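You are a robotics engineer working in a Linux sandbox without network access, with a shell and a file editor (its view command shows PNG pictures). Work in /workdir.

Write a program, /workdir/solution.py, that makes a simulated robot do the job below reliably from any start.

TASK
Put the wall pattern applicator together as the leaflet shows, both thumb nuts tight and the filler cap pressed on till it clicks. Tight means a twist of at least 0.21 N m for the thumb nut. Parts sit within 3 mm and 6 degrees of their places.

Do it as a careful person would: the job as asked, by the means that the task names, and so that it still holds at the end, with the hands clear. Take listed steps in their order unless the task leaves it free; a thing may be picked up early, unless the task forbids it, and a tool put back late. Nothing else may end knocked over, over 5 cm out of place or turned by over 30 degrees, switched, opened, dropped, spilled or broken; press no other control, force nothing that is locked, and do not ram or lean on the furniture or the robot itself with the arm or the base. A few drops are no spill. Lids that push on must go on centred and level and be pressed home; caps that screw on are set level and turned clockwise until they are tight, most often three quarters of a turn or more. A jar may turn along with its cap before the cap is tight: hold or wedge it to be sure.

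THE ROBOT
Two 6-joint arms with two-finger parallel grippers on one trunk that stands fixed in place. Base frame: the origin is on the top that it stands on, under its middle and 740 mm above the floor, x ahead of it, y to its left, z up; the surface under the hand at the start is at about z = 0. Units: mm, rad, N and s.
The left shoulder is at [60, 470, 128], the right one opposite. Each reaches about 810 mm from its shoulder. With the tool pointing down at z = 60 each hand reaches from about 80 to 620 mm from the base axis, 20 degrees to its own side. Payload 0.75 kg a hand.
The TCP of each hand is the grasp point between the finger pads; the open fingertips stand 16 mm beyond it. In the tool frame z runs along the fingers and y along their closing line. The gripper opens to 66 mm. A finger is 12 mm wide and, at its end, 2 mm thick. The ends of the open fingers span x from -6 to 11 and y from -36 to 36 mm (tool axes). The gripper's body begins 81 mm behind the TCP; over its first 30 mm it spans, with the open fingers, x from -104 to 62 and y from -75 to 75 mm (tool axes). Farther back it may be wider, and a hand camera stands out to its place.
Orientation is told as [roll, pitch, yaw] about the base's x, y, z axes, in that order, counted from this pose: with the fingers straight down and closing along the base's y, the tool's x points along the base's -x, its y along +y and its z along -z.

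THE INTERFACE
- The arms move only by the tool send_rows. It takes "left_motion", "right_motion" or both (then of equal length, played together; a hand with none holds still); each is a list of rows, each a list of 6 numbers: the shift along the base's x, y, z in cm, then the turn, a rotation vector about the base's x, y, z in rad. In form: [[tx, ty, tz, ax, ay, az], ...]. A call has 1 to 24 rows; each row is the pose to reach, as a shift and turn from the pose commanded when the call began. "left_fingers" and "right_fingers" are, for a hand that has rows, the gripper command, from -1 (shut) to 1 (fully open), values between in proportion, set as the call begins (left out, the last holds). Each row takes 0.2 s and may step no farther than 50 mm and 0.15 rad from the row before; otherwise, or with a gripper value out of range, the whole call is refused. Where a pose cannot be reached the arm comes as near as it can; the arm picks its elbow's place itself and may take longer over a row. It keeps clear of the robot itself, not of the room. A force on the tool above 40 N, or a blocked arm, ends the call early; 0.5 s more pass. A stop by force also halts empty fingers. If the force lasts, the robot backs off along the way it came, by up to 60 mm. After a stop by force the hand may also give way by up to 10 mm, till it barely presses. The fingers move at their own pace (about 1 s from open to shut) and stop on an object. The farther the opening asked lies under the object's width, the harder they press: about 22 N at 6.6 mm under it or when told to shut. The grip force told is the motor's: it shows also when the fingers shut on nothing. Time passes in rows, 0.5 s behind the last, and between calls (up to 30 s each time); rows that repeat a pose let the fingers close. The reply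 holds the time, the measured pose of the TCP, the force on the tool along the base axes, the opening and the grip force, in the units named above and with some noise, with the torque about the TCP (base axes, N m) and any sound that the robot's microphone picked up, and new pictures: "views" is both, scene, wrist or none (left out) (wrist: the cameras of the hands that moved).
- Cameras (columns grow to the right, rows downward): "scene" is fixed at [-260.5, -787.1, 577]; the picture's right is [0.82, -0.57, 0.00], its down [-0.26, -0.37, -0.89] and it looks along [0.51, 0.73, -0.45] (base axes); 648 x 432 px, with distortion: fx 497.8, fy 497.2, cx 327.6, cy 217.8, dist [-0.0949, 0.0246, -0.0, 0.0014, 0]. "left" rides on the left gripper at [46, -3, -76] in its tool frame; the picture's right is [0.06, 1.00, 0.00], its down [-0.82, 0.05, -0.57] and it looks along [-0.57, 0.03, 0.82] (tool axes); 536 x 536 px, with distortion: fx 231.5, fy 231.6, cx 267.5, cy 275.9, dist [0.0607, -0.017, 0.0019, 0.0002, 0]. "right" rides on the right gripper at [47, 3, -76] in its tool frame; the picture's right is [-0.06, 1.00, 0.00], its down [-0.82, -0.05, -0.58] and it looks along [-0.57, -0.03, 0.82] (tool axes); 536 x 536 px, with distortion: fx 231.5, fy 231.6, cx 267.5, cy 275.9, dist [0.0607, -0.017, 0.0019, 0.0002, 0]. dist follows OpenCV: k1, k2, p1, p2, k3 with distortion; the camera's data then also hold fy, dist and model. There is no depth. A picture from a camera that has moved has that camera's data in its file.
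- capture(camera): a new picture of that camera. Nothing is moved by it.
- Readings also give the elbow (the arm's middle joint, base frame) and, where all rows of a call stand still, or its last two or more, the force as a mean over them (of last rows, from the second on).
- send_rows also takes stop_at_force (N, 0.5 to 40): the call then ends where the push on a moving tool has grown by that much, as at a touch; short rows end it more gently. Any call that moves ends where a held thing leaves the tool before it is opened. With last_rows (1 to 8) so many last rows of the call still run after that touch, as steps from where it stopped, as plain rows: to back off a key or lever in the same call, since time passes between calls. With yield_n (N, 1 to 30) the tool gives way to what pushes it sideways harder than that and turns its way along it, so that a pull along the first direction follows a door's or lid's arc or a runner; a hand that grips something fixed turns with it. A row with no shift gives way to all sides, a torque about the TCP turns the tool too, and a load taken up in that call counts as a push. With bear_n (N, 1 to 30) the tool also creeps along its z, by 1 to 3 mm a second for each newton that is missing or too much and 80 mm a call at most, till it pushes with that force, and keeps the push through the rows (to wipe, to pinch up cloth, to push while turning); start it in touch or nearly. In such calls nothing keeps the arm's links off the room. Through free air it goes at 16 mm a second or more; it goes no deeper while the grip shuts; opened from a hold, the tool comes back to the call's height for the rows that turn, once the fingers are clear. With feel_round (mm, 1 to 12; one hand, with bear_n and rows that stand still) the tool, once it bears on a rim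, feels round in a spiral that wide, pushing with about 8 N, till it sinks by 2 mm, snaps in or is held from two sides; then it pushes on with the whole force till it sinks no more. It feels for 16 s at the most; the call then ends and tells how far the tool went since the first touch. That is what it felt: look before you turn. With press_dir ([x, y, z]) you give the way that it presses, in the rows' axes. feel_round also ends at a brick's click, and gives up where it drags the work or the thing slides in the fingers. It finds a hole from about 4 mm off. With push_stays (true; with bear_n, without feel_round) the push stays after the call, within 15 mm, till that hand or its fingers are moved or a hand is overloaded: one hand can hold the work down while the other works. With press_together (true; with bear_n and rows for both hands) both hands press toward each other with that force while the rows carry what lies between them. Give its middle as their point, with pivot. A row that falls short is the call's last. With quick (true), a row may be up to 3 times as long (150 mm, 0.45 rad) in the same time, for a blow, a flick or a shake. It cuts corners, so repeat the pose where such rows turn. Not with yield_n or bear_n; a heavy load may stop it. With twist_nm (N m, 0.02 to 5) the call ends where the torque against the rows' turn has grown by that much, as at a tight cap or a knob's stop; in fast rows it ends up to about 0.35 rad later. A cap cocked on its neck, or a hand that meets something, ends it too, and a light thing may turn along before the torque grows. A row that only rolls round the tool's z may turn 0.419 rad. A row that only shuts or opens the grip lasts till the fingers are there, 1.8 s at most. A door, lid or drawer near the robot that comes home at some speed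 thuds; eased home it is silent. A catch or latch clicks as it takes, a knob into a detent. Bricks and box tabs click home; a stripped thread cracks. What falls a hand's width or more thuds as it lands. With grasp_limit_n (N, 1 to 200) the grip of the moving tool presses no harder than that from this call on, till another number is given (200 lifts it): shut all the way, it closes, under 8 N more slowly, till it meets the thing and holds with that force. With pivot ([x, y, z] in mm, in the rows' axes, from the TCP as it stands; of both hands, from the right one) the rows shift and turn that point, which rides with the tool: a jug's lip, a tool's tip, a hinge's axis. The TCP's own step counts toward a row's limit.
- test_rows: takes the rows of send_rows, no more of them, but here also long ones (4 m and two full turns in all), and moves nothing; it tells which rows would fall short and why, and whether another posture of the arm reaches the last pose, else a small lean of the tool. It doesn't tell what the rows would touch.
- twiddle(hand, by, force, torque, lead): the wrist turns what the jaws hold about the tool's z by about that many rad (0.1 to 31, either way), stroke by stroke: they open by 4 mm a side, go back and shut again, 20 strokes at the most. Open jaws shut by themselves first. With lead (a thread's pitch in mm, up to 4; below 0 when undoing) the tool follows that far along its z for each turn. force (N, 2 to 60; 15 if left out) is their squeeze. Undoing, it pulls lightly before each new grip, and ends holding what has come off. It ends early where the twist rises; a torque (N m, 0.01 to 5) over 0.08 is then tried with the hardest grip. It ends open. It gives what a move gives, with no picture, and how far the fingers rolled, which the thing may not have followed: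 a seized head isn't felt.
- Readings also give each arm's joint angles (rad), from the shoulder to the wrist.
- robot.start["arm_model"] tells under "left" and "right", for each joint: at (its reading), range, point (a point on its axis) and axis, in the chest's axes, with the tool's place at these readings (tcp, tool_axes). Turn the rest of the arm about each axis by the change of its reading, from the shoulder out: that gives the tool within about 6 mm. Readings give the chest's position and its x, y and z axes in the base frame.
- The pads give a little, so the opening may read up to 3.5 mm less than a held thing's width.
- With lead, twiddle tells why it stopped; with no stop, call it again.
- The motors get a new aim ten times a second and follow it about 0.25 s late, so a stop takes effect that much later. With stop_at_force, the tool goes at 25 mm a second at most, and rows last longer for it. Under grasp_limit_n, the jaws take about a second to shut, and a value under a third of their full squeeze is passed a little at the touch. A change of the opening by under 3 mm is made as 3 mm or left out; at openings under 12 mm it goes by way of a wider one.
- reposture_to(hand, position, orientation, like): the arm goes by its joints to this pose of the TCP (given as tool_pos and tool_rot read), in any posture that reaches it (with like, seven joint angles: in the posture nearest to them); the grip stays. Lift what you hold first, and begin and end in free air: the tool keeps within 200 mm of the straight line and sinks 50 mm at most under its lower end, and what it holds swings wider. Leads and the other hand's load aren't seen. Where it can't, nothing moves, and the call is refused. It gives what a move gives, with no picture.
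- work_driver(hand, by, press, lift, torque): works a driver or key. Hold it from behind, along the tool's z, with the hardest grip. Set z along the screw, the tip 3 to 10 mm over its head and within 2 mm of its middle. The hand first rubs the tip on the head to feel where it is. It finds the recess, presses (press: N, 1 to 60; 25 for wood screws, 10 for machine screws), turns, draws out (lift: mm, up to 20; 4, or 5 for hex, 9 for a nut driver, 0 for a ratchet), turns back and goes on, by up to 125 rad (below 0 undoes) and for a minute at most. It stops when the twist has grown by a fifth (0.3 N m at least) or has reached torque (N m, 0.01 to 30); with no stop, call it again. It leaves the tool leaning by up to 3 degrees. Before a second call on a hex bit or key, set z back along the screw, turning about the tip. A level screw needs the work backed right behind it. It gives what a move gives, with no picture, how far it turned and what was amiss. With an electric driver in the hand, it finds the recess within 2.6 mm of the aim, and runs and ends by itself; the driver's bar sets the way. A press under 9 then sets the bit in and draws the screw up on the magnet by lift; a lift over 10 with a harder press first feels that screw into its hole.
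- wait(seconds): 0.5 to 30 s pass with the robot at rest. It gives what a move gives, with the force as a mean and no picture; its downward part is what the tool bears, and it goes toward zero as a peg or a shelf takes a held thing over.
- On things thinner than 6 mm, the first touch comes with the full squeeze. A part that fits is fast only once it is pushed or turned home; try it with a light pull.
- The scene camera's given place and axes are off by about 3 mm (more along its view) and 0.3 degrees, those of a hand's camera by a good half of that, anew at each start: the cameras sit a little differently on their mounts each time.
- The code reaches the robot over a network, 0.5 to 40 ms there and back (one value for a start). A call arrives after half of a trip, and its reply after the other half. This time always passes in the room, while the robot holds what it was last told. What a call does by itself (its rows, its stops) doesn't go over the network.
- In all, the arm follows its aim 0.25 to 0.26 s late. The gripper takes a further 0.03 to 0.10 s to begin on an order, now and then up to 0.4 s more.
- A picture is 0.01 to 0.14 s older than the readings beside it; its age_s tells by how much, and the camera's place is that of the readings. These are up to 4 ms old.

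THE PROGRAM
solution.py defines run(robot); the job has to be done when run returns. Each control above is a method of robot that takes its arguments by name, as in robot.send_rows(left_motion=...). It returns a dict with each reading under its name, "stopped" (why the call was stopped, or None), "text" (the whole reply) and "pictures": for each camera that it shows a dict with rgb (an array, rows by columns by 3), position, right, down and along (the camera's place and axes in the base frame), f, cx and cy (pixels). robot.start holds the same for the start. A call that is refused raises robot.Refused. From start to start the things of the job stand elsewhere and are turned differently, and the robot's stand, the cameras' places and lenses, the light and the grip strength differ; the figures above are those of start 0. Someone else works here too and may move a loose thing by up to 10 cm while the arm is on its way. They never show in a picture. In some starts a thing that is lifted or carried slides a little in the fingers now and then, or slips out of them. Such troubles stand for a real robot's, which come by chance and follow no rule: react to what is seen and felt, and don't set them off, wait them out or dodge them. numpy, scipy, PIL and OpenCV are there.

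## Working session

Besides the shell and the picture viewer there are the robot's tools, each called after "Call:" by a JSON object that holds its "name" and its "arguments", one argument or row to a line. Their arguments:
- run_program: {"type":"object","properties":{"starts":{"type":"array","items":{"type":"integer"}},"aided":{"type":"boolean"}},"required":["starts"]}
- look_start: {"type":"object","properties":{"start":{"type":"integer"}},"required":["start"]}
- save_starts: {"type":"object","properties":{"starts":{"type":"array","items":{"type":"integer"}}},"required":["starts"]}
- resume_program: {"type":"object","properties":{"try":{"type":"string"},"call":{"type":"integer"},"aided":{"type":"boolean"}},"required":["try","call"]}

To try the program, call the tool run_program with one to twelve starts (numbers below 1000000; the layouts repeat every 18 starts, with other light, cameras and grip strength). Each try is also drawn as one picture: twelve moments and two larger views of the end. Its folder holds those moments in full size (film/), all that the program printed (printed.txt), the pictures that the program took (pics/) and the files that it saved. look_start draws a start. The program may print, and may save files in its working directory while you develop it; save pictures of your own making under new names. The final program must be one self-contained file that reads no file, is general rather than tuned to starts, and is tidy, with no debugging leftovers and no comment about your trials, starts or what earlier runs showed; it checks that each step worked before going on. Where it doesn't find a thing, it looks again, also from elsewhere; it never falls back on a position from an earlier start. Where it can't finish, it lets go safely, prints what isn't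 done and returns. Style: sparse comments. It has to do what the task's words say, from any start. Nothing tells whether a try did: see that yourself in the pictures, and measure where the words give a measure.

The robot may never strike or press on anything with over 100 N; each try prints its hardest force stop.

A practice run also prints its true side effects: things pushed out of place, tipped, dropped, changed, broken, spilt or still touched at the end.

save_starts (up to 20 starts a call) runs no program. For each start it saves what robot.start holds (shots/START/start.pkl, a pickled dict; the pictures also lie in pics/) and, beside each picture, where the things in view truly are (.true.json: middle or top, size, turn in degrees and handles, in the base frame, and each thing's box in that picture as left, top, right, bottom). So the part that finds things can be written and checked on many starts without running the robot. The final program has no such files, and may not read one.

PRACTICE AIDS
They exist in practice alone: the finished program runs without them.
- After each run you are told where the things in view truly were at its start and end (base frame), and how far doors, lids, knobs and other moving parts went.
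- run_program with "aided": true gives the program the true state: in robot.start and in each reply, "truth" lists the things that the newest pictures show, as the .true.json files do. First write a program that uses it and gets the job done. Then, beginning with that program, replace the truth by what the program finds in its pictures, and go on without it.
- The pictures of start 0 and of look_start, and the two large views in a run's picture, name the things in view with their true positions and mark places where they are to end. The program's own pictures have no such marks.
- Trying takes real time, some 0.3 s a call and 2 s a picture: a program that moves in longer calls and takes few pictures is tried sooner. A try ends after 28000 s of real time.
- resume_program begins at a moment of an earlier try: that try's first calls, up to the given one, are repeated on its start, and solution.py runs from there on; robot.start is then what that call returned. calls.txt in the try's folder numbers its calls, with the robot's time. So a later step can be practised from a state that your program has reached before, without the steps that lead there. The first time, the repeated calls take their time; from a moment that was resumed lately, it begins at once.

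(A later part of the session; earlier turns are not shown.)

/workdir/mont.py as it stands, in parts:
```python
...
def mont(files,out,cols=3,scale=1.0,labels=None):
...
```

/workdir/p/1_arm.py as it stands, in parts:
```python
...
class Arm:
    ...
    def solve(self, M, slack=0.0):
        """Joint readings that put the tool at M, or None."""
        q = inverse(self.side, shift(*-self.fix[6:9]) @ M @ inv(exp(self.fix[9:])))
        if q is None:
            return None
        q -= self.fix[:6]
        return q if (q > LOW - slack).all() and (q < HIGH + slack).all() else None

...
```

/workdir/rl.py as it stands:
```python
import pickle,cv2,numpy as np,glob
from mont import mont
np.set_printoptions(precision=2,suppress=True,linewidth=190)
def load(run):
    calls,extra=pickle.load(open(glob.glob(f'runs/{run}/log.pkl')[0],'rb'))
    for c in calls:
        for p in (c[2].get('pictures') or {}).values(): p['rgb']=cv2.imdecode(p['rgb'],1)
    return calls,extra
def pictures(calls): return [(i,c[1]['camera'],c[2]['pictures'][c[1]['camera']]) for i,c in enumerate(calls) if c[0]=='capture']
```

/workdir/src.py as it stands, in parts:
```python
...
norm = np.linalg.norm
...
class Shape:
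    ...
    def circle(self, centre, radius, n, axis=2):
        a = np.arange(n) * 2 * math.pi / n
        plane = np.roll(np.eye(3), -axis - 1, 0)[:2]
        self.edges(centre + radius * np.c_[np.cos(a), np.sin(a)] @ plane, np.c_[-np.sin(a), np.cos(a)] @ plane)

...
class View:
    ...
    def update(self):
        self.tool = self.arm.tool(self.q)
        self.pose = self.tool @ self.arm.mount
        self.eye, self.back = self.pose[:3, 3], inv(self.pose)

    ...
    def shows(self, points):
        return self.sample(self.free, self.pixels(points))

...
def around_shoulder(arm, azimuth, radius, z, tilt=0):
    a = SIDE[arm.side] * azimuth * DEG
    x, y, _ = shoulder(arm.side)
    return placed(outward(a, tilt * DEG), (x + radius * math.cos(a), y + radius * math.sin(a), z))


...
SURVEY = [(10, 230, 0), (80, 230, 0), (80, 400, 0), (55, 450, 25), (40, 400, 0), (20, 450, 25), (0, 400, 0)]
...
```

View /workdir/v/a.png

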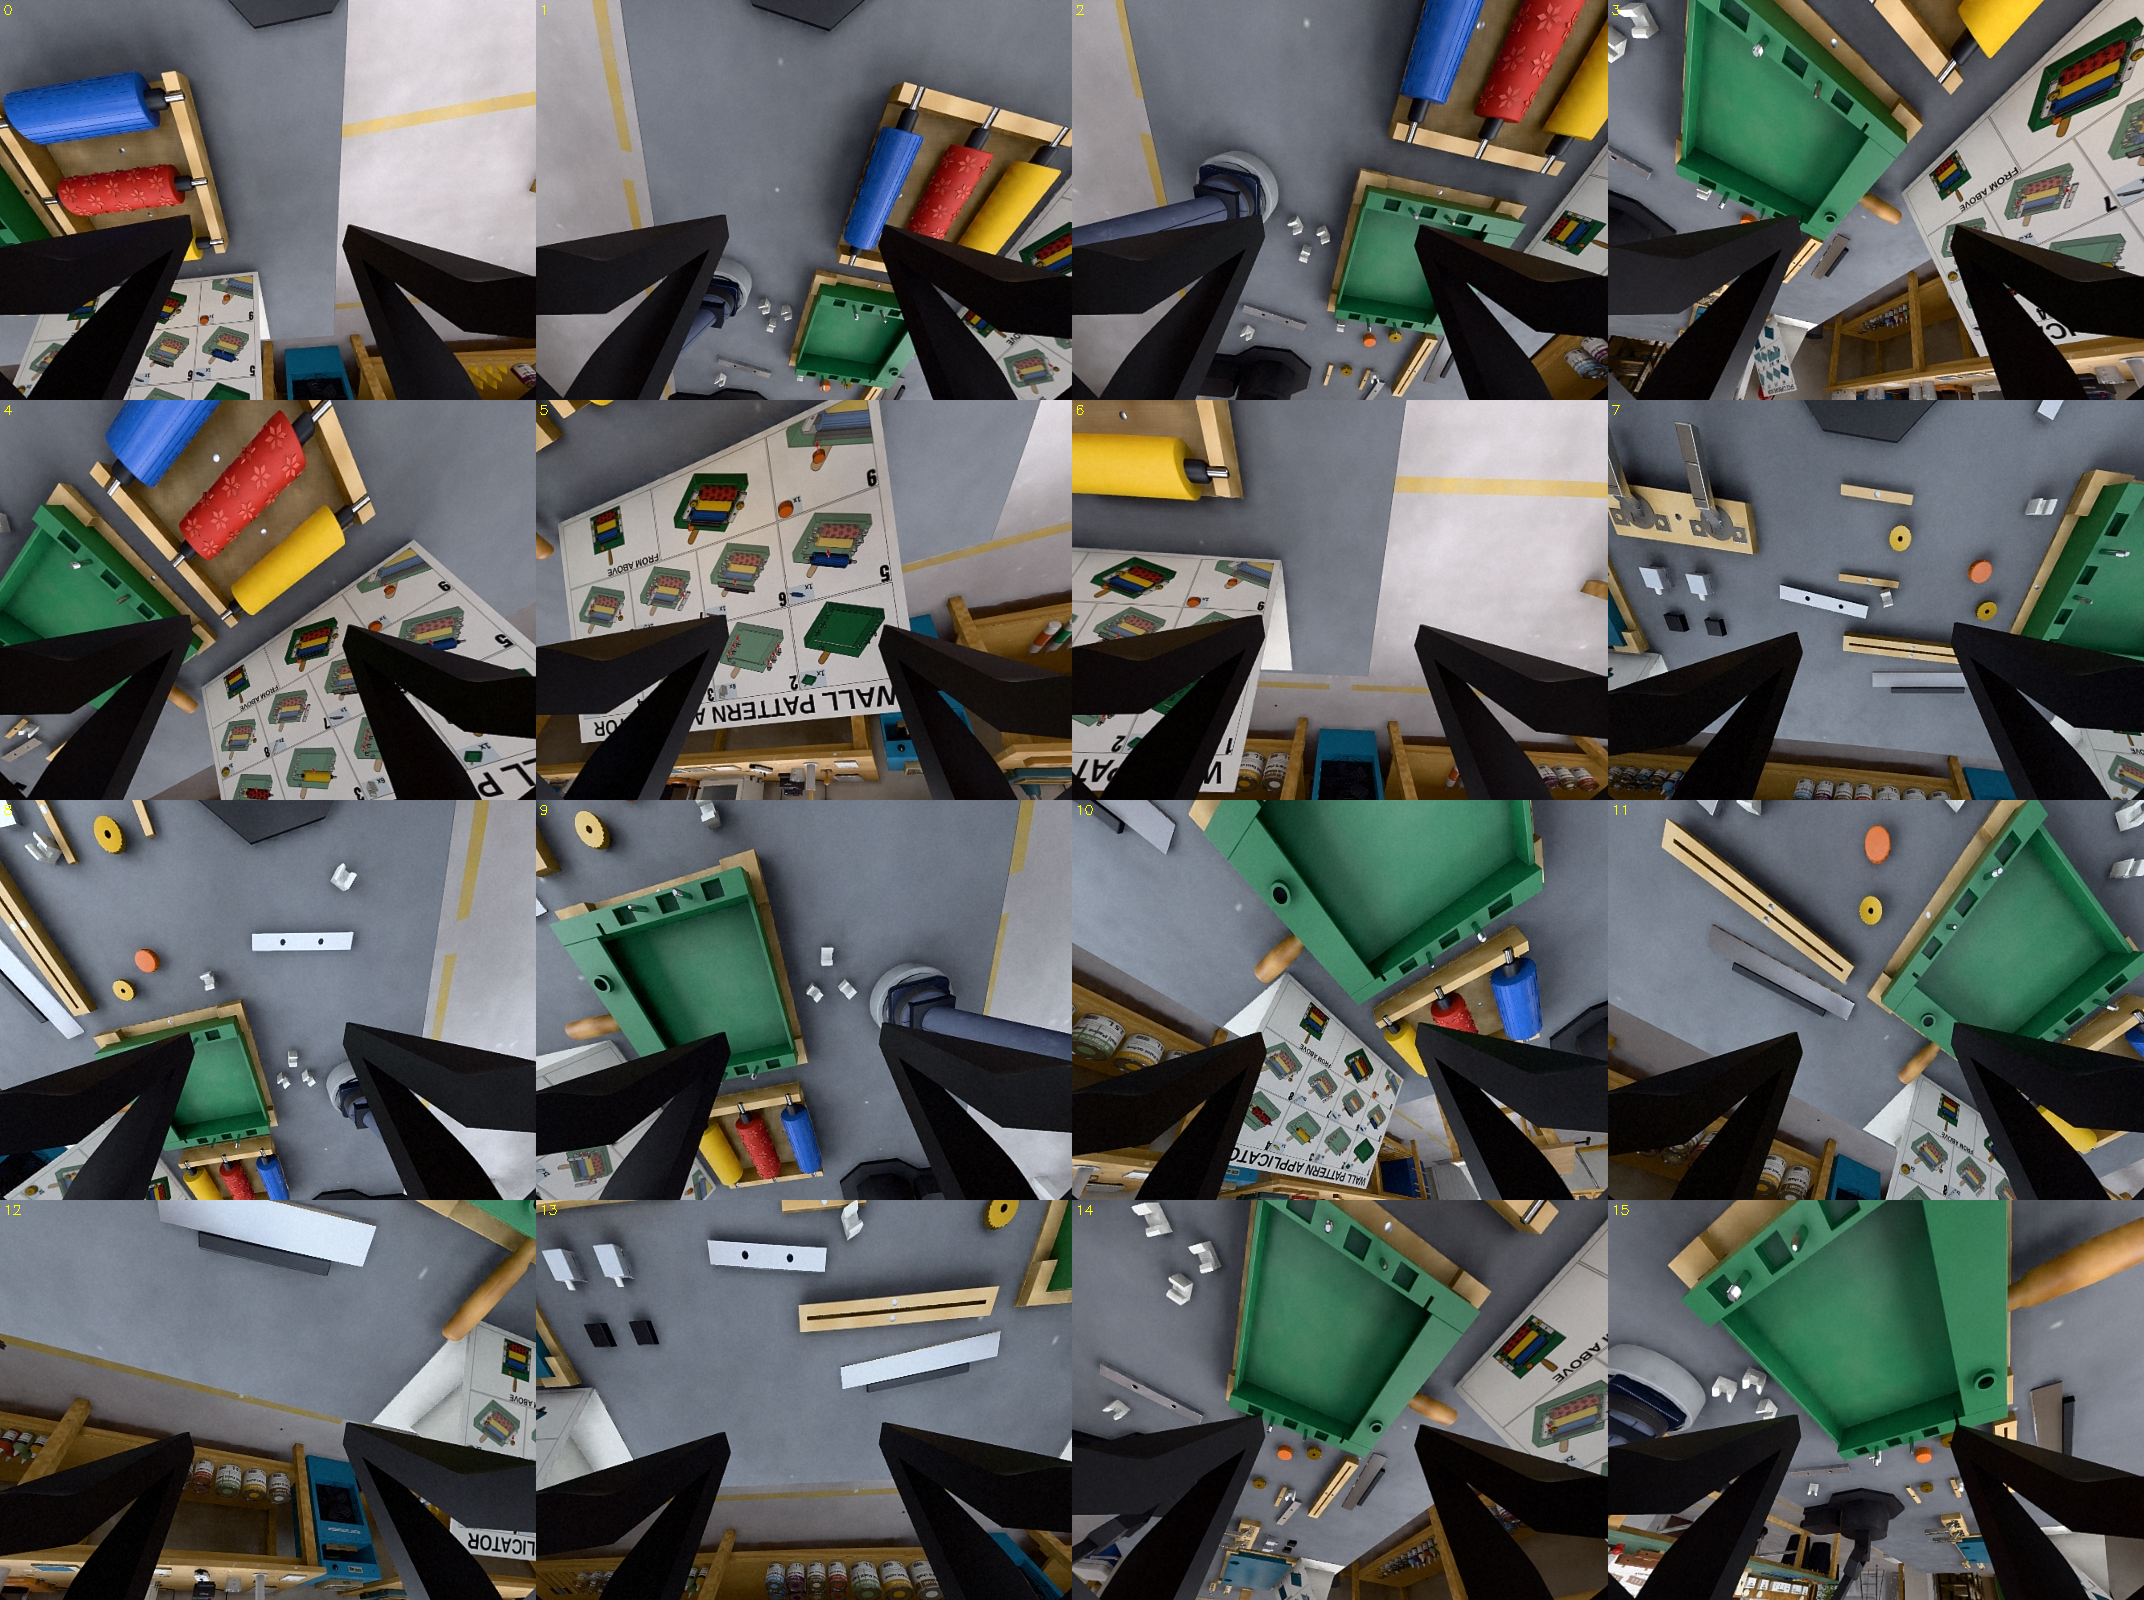

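```bash
cd /workdir; ls shots | head -30 | tr '\n' ' '; python3 - <<'E'
import json,glob
f=glob.glob('shots/0/**/*scene*.true.json',recursive=True)[0];d=json.load(open(f));print(f,type(d),list(d)[:5] if isinstance(d,dict) else d[0])
E
cat > z.py <<'E'
from rp import *
import pickle,json,glob
job,V,T=pickle.load(open('v/014_start9.pkl','rb'))
P=[]
for s in range(18):
    seen=set()
    for f in glob.glob(f'shots/{s}/**/*.true.json',recursive=True):
        d=json.load(open(f));d=d if isinstance(d,list) else next(v for v in d.values() if isinstance(v,list))
        for t in d:
            if t['name'] in src.KINDS and tuple(t['centre']) not in seen: seen.add(tuple(t['centre']));P.append(t['centre'])
    print(len(seen),end=' ')
x,y=np.meshgrid(np.arange(-50,800,5.),np.arange(-700,700,5.),indexing='ij');G=np.stack([x,y,0*x+8],-1)
ims=[]
for S in (SURVEY,[(-15,260,0),(35,200,0),(85,240,0),(88,410,0),(60,400,0),(25,400,0),(5,440,25),(30,480,25),(52,480,25)]):
    cov=0
    for a in job.arms:
        for az,r,t in S:
            v=copy.copy(V[0 if a.side=='left' else 7]);v.arm=a;v.q=a.solve(around_shoulder(a,az,r,300,t));v.update()
            cov=cov+v.shows(G)*(norm(G-v.eye,axis=-1)<560)
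    im=cv2.applyColorMap((cov.clip(0,6)*42).astype('u1'),cv2.COLORMAP_JET)[::-1,::-1];im=cv2.resize(im,None,fx=3,fy=3,interpolation=0)
    for p in P: cv2.circle(im,(int((700-p[1])*.6),int((800-p[0])*.6)),2,(0,0,0),-1)
    ims.append(im)
mont(ims,'v/a.png',2)
E
python3 z.py
```

```text
0 1 10 11 12 13 14 15 16 17 2 3 4 5 6 7 8 9 shots/0/pics/000_scene.true.json <class 'dict'> ['time_s', 'things']
15 15 15 15 15 14 15 14 15 15 14 15 15 15 15 15 15 15 
```

View /workdir/v/a.png

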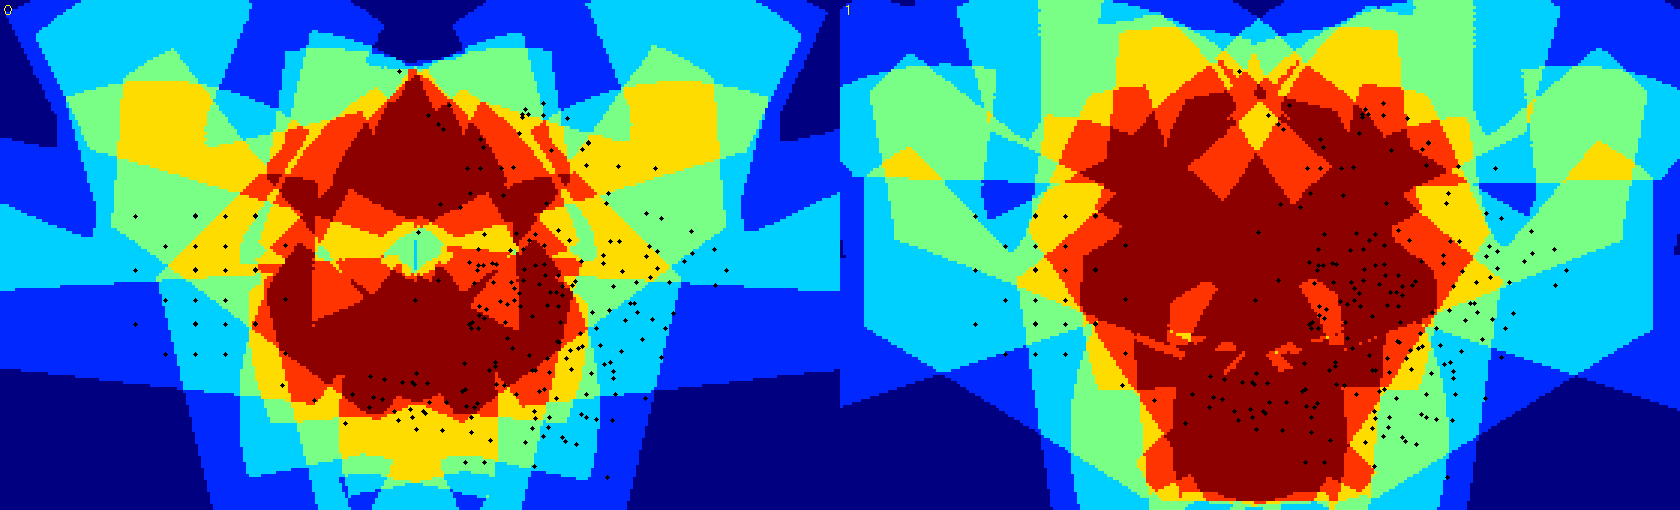

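```bash
cd /workdir && ls && wc -l p/*.py
```

```text
a1.py
a2.py
a3.py
a4.py
a5.py
a6.py
base0.py
build.py
cal.py
cam_004_start0.pkl
cam_006_start0.pkl
cam_006_start13.pkl
dev0.py
dev_a.py
dev_b.py
dev_c.py
dev_d.py
dev_h.py
dev_state.py
eng.py
logs.py
m3.py
m9.py
mont.py
off.py
old
p
pics
plot.py
rl.py
rp.py
runs
sag.py
sh.py
shots
sight_014_start0.pkl
solution.py
src.py
start0
state.py
t1.py
t2.py
t3.py
v
z.py
  128 p/0_base.py
  165 p/1_arm.py
  306 p/2_view.py
   98 p/3_parts.py
   98 p/4_calib.py
   78 p/5_plan.py
  295 p/7_job.py
 1168 total
```

```bash
cd /workdir && cat p/0_base.py p/1_arm.py
```

```text
"""Assembles the wall pattern applicator with two arms and their wrist cameras.

Lengths are in mm, angles in rad, poses are 4x4 matrices in the base frame.
"""
import copy
import itertools
import math
from collections import namedtuple
from functools import cached_property

import cv2
import numpy as np
from scipy.optimize import least_squares
from scipy.spatial import ConvexHull
from scipy.spatial.transform import Rotation

X, Y, Z = np.eye(3)
DEG = math.pi / 180
norm = np.linalg.norm


class Trouble(Exception):
    """A step did not work out."""


# ---------------------------------------------------------------- poses

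def shift(x=0.0, y=0.0, z=0.0):
    M = np.eye(4)
    M[:3, 3] = x, y, z
    return M


def turn(vector):
    M = np.eye(4)
    M[:3, :3] = cv2.Rodrigues(np.array(vector, float))[0]
    return M


def exp(d):
    M = turn(d[3:])
    M[:3, 3] = d[:3]
    return M


def log(M):
    return np.r_[M[:3, 3], Rotation.from_matrix(M[:3, :3]).as_rotvec()]


def inv(M):
    N = np.eye(4)
    N[:3, :3] = M[:3, :3].T
    N[:3, 3] = -M[:3, 3] @ M[:3, :3]
    return N


def apply(M, points):
    return np.asarray(points, float) @ M[:3, :3].T + M[:3, 3]


def placed(M, point):
    """The orientation of M at another point."""
    N = M.copy()
    N[:3, 3] = point
    return N


def apart(A, B):
    """Distance and angle between two poses."""
    cos = (np.sum(A[:3, :3] * B[:3, :3]) - 1) / 2
    return norm(A[:3, 3] - B[:3, 3]), math.acos(min(1, max(-1, cos)))


DOWN = turn(math.pi * Y)


# ---------------------------------------------------------------- kinematics

SIDE = {"left": -1, "right": 1}
UPPER, FORE, HAND = math.hypot(59.5, 300), 300.0, 199.8
CRANK = math.atan2(59.5, 300)
LOW = np.array([-3.0, -1.75, 0.33, -2.9, 0.25, -2.97])
HIGH = np.array([3.0, 1.2, 3.03, 2.9, 2.15, 2.97])
STIFFNESS = np.array([43, 265, 190, 78, 37, 10.4])  # N m per rad


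def shoulder(side):
    return np.array([60.0, -470.0 * SIDE[side], 128.0])


def forward(side, q):
    s = SIDE[side]
    return (shift(*shoulder(side)) @ turn(s * q[0] * Z) @ turn(q[1] * Y) @ shift(59.5, 0, 300)
            @ turn(q[2] * Y) @ shift(z=FORE) @ turn(s * q[3] * Z) @ turn(q[4] * Y)
            @ turn(s * q[5] * Z) @ shift(z=HAND))


def inverse(side, M):
    s = SIDE[side]
    x, y, z = M[:3, 3] - HAND * M[:3, 2] - shoulder(side)
    cos = (x * x + y * y + z * z - UPPER ** 2 - FORE ** 2) / (2 * UPPER * FORE)
    if abs(cos) > 1:
        return None
    bend, waist = math.acos(cos), math.atan2(y, x)
    lift = math.atan2(math.hypot(x, y), z) - math.atan2(FORE * math.sin(bend), UPPER + FORE * cos)
    ca, sa, cb, sb = math.cos(waist), math.sin(waist), math.cos(lift + bend), math.sin(lift + bend)
    W = np.array([[ca * cb, sa * cb, -sb], [-sa, ca, 0], [ca * sb, sa * sb, cb]]) @ M[:3, :3]
    return np.array([s * waist, lift - CRANK, bend + CRANK, s * math.atan2(W[1, 2], W[0, 2]),
                     math.acos(min(1, max(-1, W[2, 2]))), s * math.atan2(W[2, 1], -W[2, 0])])


def levers(q):
    """How far the upper arm, the forearm and the hand each reach out."""
    pitch = q[1] + q[2]
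    return np.array([UPPER * math.sin(q[1] + CRANK), FORE * math.sin(pitch),
                     HAND * (math.sin(pitch) * math.cos(q[4]) + math.cos(pitch) * math.cos(q[3]) * math.sin(q[4]))])


def sag(q):
    """How far each joint's aim has to lead it to bear the arm's weight."""
    upper, fore, hand = levers(q)
    return -1e-5 * np.array([0, 6.4 * upper + 2.9 * fore + 1.1 * hand, 3.6 * fore + 1.7 * hand, 0, 3.3 * hand, 0])


def friction(q):
    """Half of each joint's dead band; it grows with the load on the joint."""
    upper, fore, _ = levers(q)
    return 1e-3 * np.array([5.2, 1.5 + 0.023 * max(upper + fore, 150), 1.3 + 0.026 * max(fore, 120), 2.5, 2.0, 3.0])


# ---------------------------------------------------------------- one arm

HOP = [(9, 2), (16, 6), (16, 6), (11, 3), (7, 0), (3, 0), (1, 0), (0, 0), (0, 0), (0, 0)]


class Arm:
    """Moves one arm by its true, calibrated tool pose, making up for the joints' friction."""

    def __init__(self, robot, side):
        self.robot, self.side = robot, side
        self.read(robot.start)
        self.command = placed(DOWN, forward(side, self.q + sag(self.q))[:3, 3])
        self.checks = 2  # how many moves have borne out the commanded pose
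        self.fix = np.zeros(15)  # joint offsets, base shift, flange error
        self.sightings = []
        self.mount = inv(self.reading) @ camera_pose(robot.start["pictures"][side])
        self.load = self.held = None  # the part in the fingers and its pose in the tool's axes
        self.parked = False

    def read(self, reply):
        side = self.side
        M = shift(*reply[side + "_tool_pos"])
        M[:3, :3] = Rotation.from_euler("xyz", reply[side + "_tool_rot"]).as_matrix()
        self.reading = M @ DOWN
        self.q = np.delete(reply[side + "_joint angles"], 2)
        finer = inverse(side, self.reading)
        if finer is not None and np.abs(finer - self.q).max() < 0.01:
            self.q = finer
        self.width = reply[side + "_gripper_width"]
        self.squeeze = reply[side + "_gripper_force"]
        self.force = np.array(reply[side + "_contact_force"])
        self.twist = -np.dot(reply[side + "_moment"], self.reading[:3, 2])
        self.stopped, self.text = reply["stopped"], reply["text"]

    def tool(self, q=None, fix=None):
        q = self.q if q is None else q
        fix = self.fix if fix is None else fix
        return shift(*fix[6:9]) @ forward(self.side, q + fix[:6]) @ exp(fix[9:])

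    def solve(self, M, slack=0.0):
        """Joint readings that put the tool at M, or None."""
        q = inverse(self.side, shift(*-self.fix[6:9]) @ M @ inv(exp(self.fix[9:])))
        if q is None:
            return None
        q -= self.fix[:6]
        return q if (q > LOW - slack).all() and (q < HIGH + slack).all() else None

    def aim(self):
        aim = inverse(self.side, self.command)
        return self.q + sag(self.q) if aim is None else aim

    def send(self, poses, opening=None, **options):
        start, self.command = self.command, poses[-1]
        options[self.side + "_motion"] = [[float(v) for v in (*(M - start)[:3, 3] / 10, *log(M @ inv(start))[3:])]
                                          for M in poses]
        if opening is not None:
            options[self.side + "_fingers"] = float(np.clip(opening / 33 - 1, -1, 1))
        try:
            self.read(self.robot.send_rows(**options))
        except self.robot.Refused as refusal:
            self.command = start
            raise Trouble(str(refusal)) from None
        if self.stopped or "out of reach" in self.text:
            self.command, self.checks = forward(self.side, self.q + sag(self.q)), 1
            raise Trouble(self.stopped or "the arm fell short")

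    def play(self, aims, **options):
        """Sends the joints' aims as rows, with more rows between those that lie too far apart."""
        last, poses = self.aim(), []
        for aim in aims:
            distance, angle = apart(poses[-1] if poses else self.command, forward(self.side, aim))
            n = 1 + int(max(distance / 46, angle / 0.138))
            poses += [forward(self.side, last + (aim - last) * (k + 1) / n) for k in range(n)]
            last = aim
        for k in range(0, len(poses), 24):
            self.send(poses[k:k + 24], **options)

    def relax(self, **options):
        self.play([self.q + sag(self.q)], **options)

    def follow(self, path, **options):
        """Runs through joint vectors, one a row, each joint's aim leading it by its friction."""
        start = mark = self.q
        way, aims = np.zeros(6), []
        lead = np.clip(self.aim() - start - sag(start), -friction(start), friction(start))
        for q in path:
            moving = np.abs(q - mark) > 2e-4
            way = np.where(moving, np.sign(q - mark), way)
            mark = np.where(moving, q, mark)
            lead = np.where(moving, way * friction(q), lead)
            aims.append(q + sag(q) + lead)
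        self.play(aims, **options)
        slid = (way * (self.q - start) > 3e-4) | (np.abs(np.array(path) - start).max(0) > 0.02)
        self.checks += slid.sum() / 6
        self.command = forward(self.side, aims[-1] + slid * (self.q - path[-1]) / min(max(self.checks, 1), 6))

    def paced(self, way, step):
        """Samples way(0..1) into rows of at most step mm that ease out at the end."""
        ts = np.linspace(0, 1, 13)
        poses = [self.tool(way(t)) for t in ts]
        gaps = [apart(a, b) for a, b in zip(poses, poses[1:])]
        run = np.r_[0, np.cumsum([max(d / step, a / 0.1) + 1e-9 for d, a in gaps])]
        ease = min(0.7, run[-1] / 2)
        marks = np.linspace(0, run[-1] - ease, math.ceil(run[-1] - ease) + 1)[1:]
        return [way(t) for t in np.interp([*marks, run[-1] - 0.3 * ease, run[-1], run[-1]], run, ts)]

    def straight(self, start, goal, step=30):
        twist = log(goal @ inv(start))[3:]

        def way(t):
            q = self.solve(placed(turn(t * twist) @ start, (1 - t) * start[:3, 3] + t * goal[:3, 3]), 0.07)
            if q is None:
                raise Trouble("out of reach")
            return q
        return self.paced(way, step)

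    def line(self, goal, step=30, **options):
        self.follow(self.straight(self.tool(), goal, step), **options)

    def arc(self, start, goal):
        return self.paced(lambda t: start + t * (goal - start), 36)

    def swing(self, q, **options):
        self.follow(self.arc(self.q, q), **options)

    def step(self, shifts, twist=(0, 0, 0), **options):
        """Rows as plain shifts of the commanded pose."""
        turned = placed(turn(twist) @ self.command, self.command[:3, 3])
        self.send([shift(*move) @ turned for move in shifts], **options)

    def slide(self, move, **options):
        n = min(20, 1 + int(norm(move) / 2.5))
        self.step([move * min(1, (k + 1) / n) for k in range(n + 2)], **options)

    def align(self, goal, at=(0, 0, 0), within=0.5, angle=0.02, tries=6):
        """Corrects the pose by hops that always end the same way, which leaves the joints' friction the same."""
        side = turn(heading(self, goal[:3, 3]) * Z)[:3, 1]
        for k in range(tries):
            tool = self.tool()
            twist = log(goal @ inv(tool))[3:]
            miss = apply(goal, at) - apply(tool, at)
            if k and norm(miss * [1, 1, 0.3]) < within + 0.08 * k and (norm(twist) < angle or k > 3):
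                break
            twist *= norm(twist) > 0.8 * angle and k in (1, 3)
            move = (0.7 if k > 1 else 1) * miss - np.cross(twist, tool[:3, :3] @ at) + 3 * (k == 0) * Z
            self.step([move + up * Z + aside * side for up, aside in HOP], twist)
        return apply(self.tool(), at) - apply(goal, at)

    def roll(self, angle, pace, **options):
        """Turns about the tool's axis, clockwise as seen from the wrist for a positive angle."""
        n = max(1, math.ceil(abs(angle) / pace))
        self.send([self.command @ turn(angle * (k + 1) / n * Z) for k in range(n)], **options)

    def spring(self, at, force):
        """The change of the joints' aims that makes this point of the tool push with that force."""
        point = apply(self.tool(), at)
        return np.array([(apply(self.tool(self.q + 1e-4 * e), at) - point) @ force * 10 for e in np.eye(6)]) / STIFFNESS

    def grip(self, opening, **options):
        self.send([self.command], opening, **options)

    def look(self):
        return View(self, self.robot.capture(camera=self.side)["pictures"][self.side])
```

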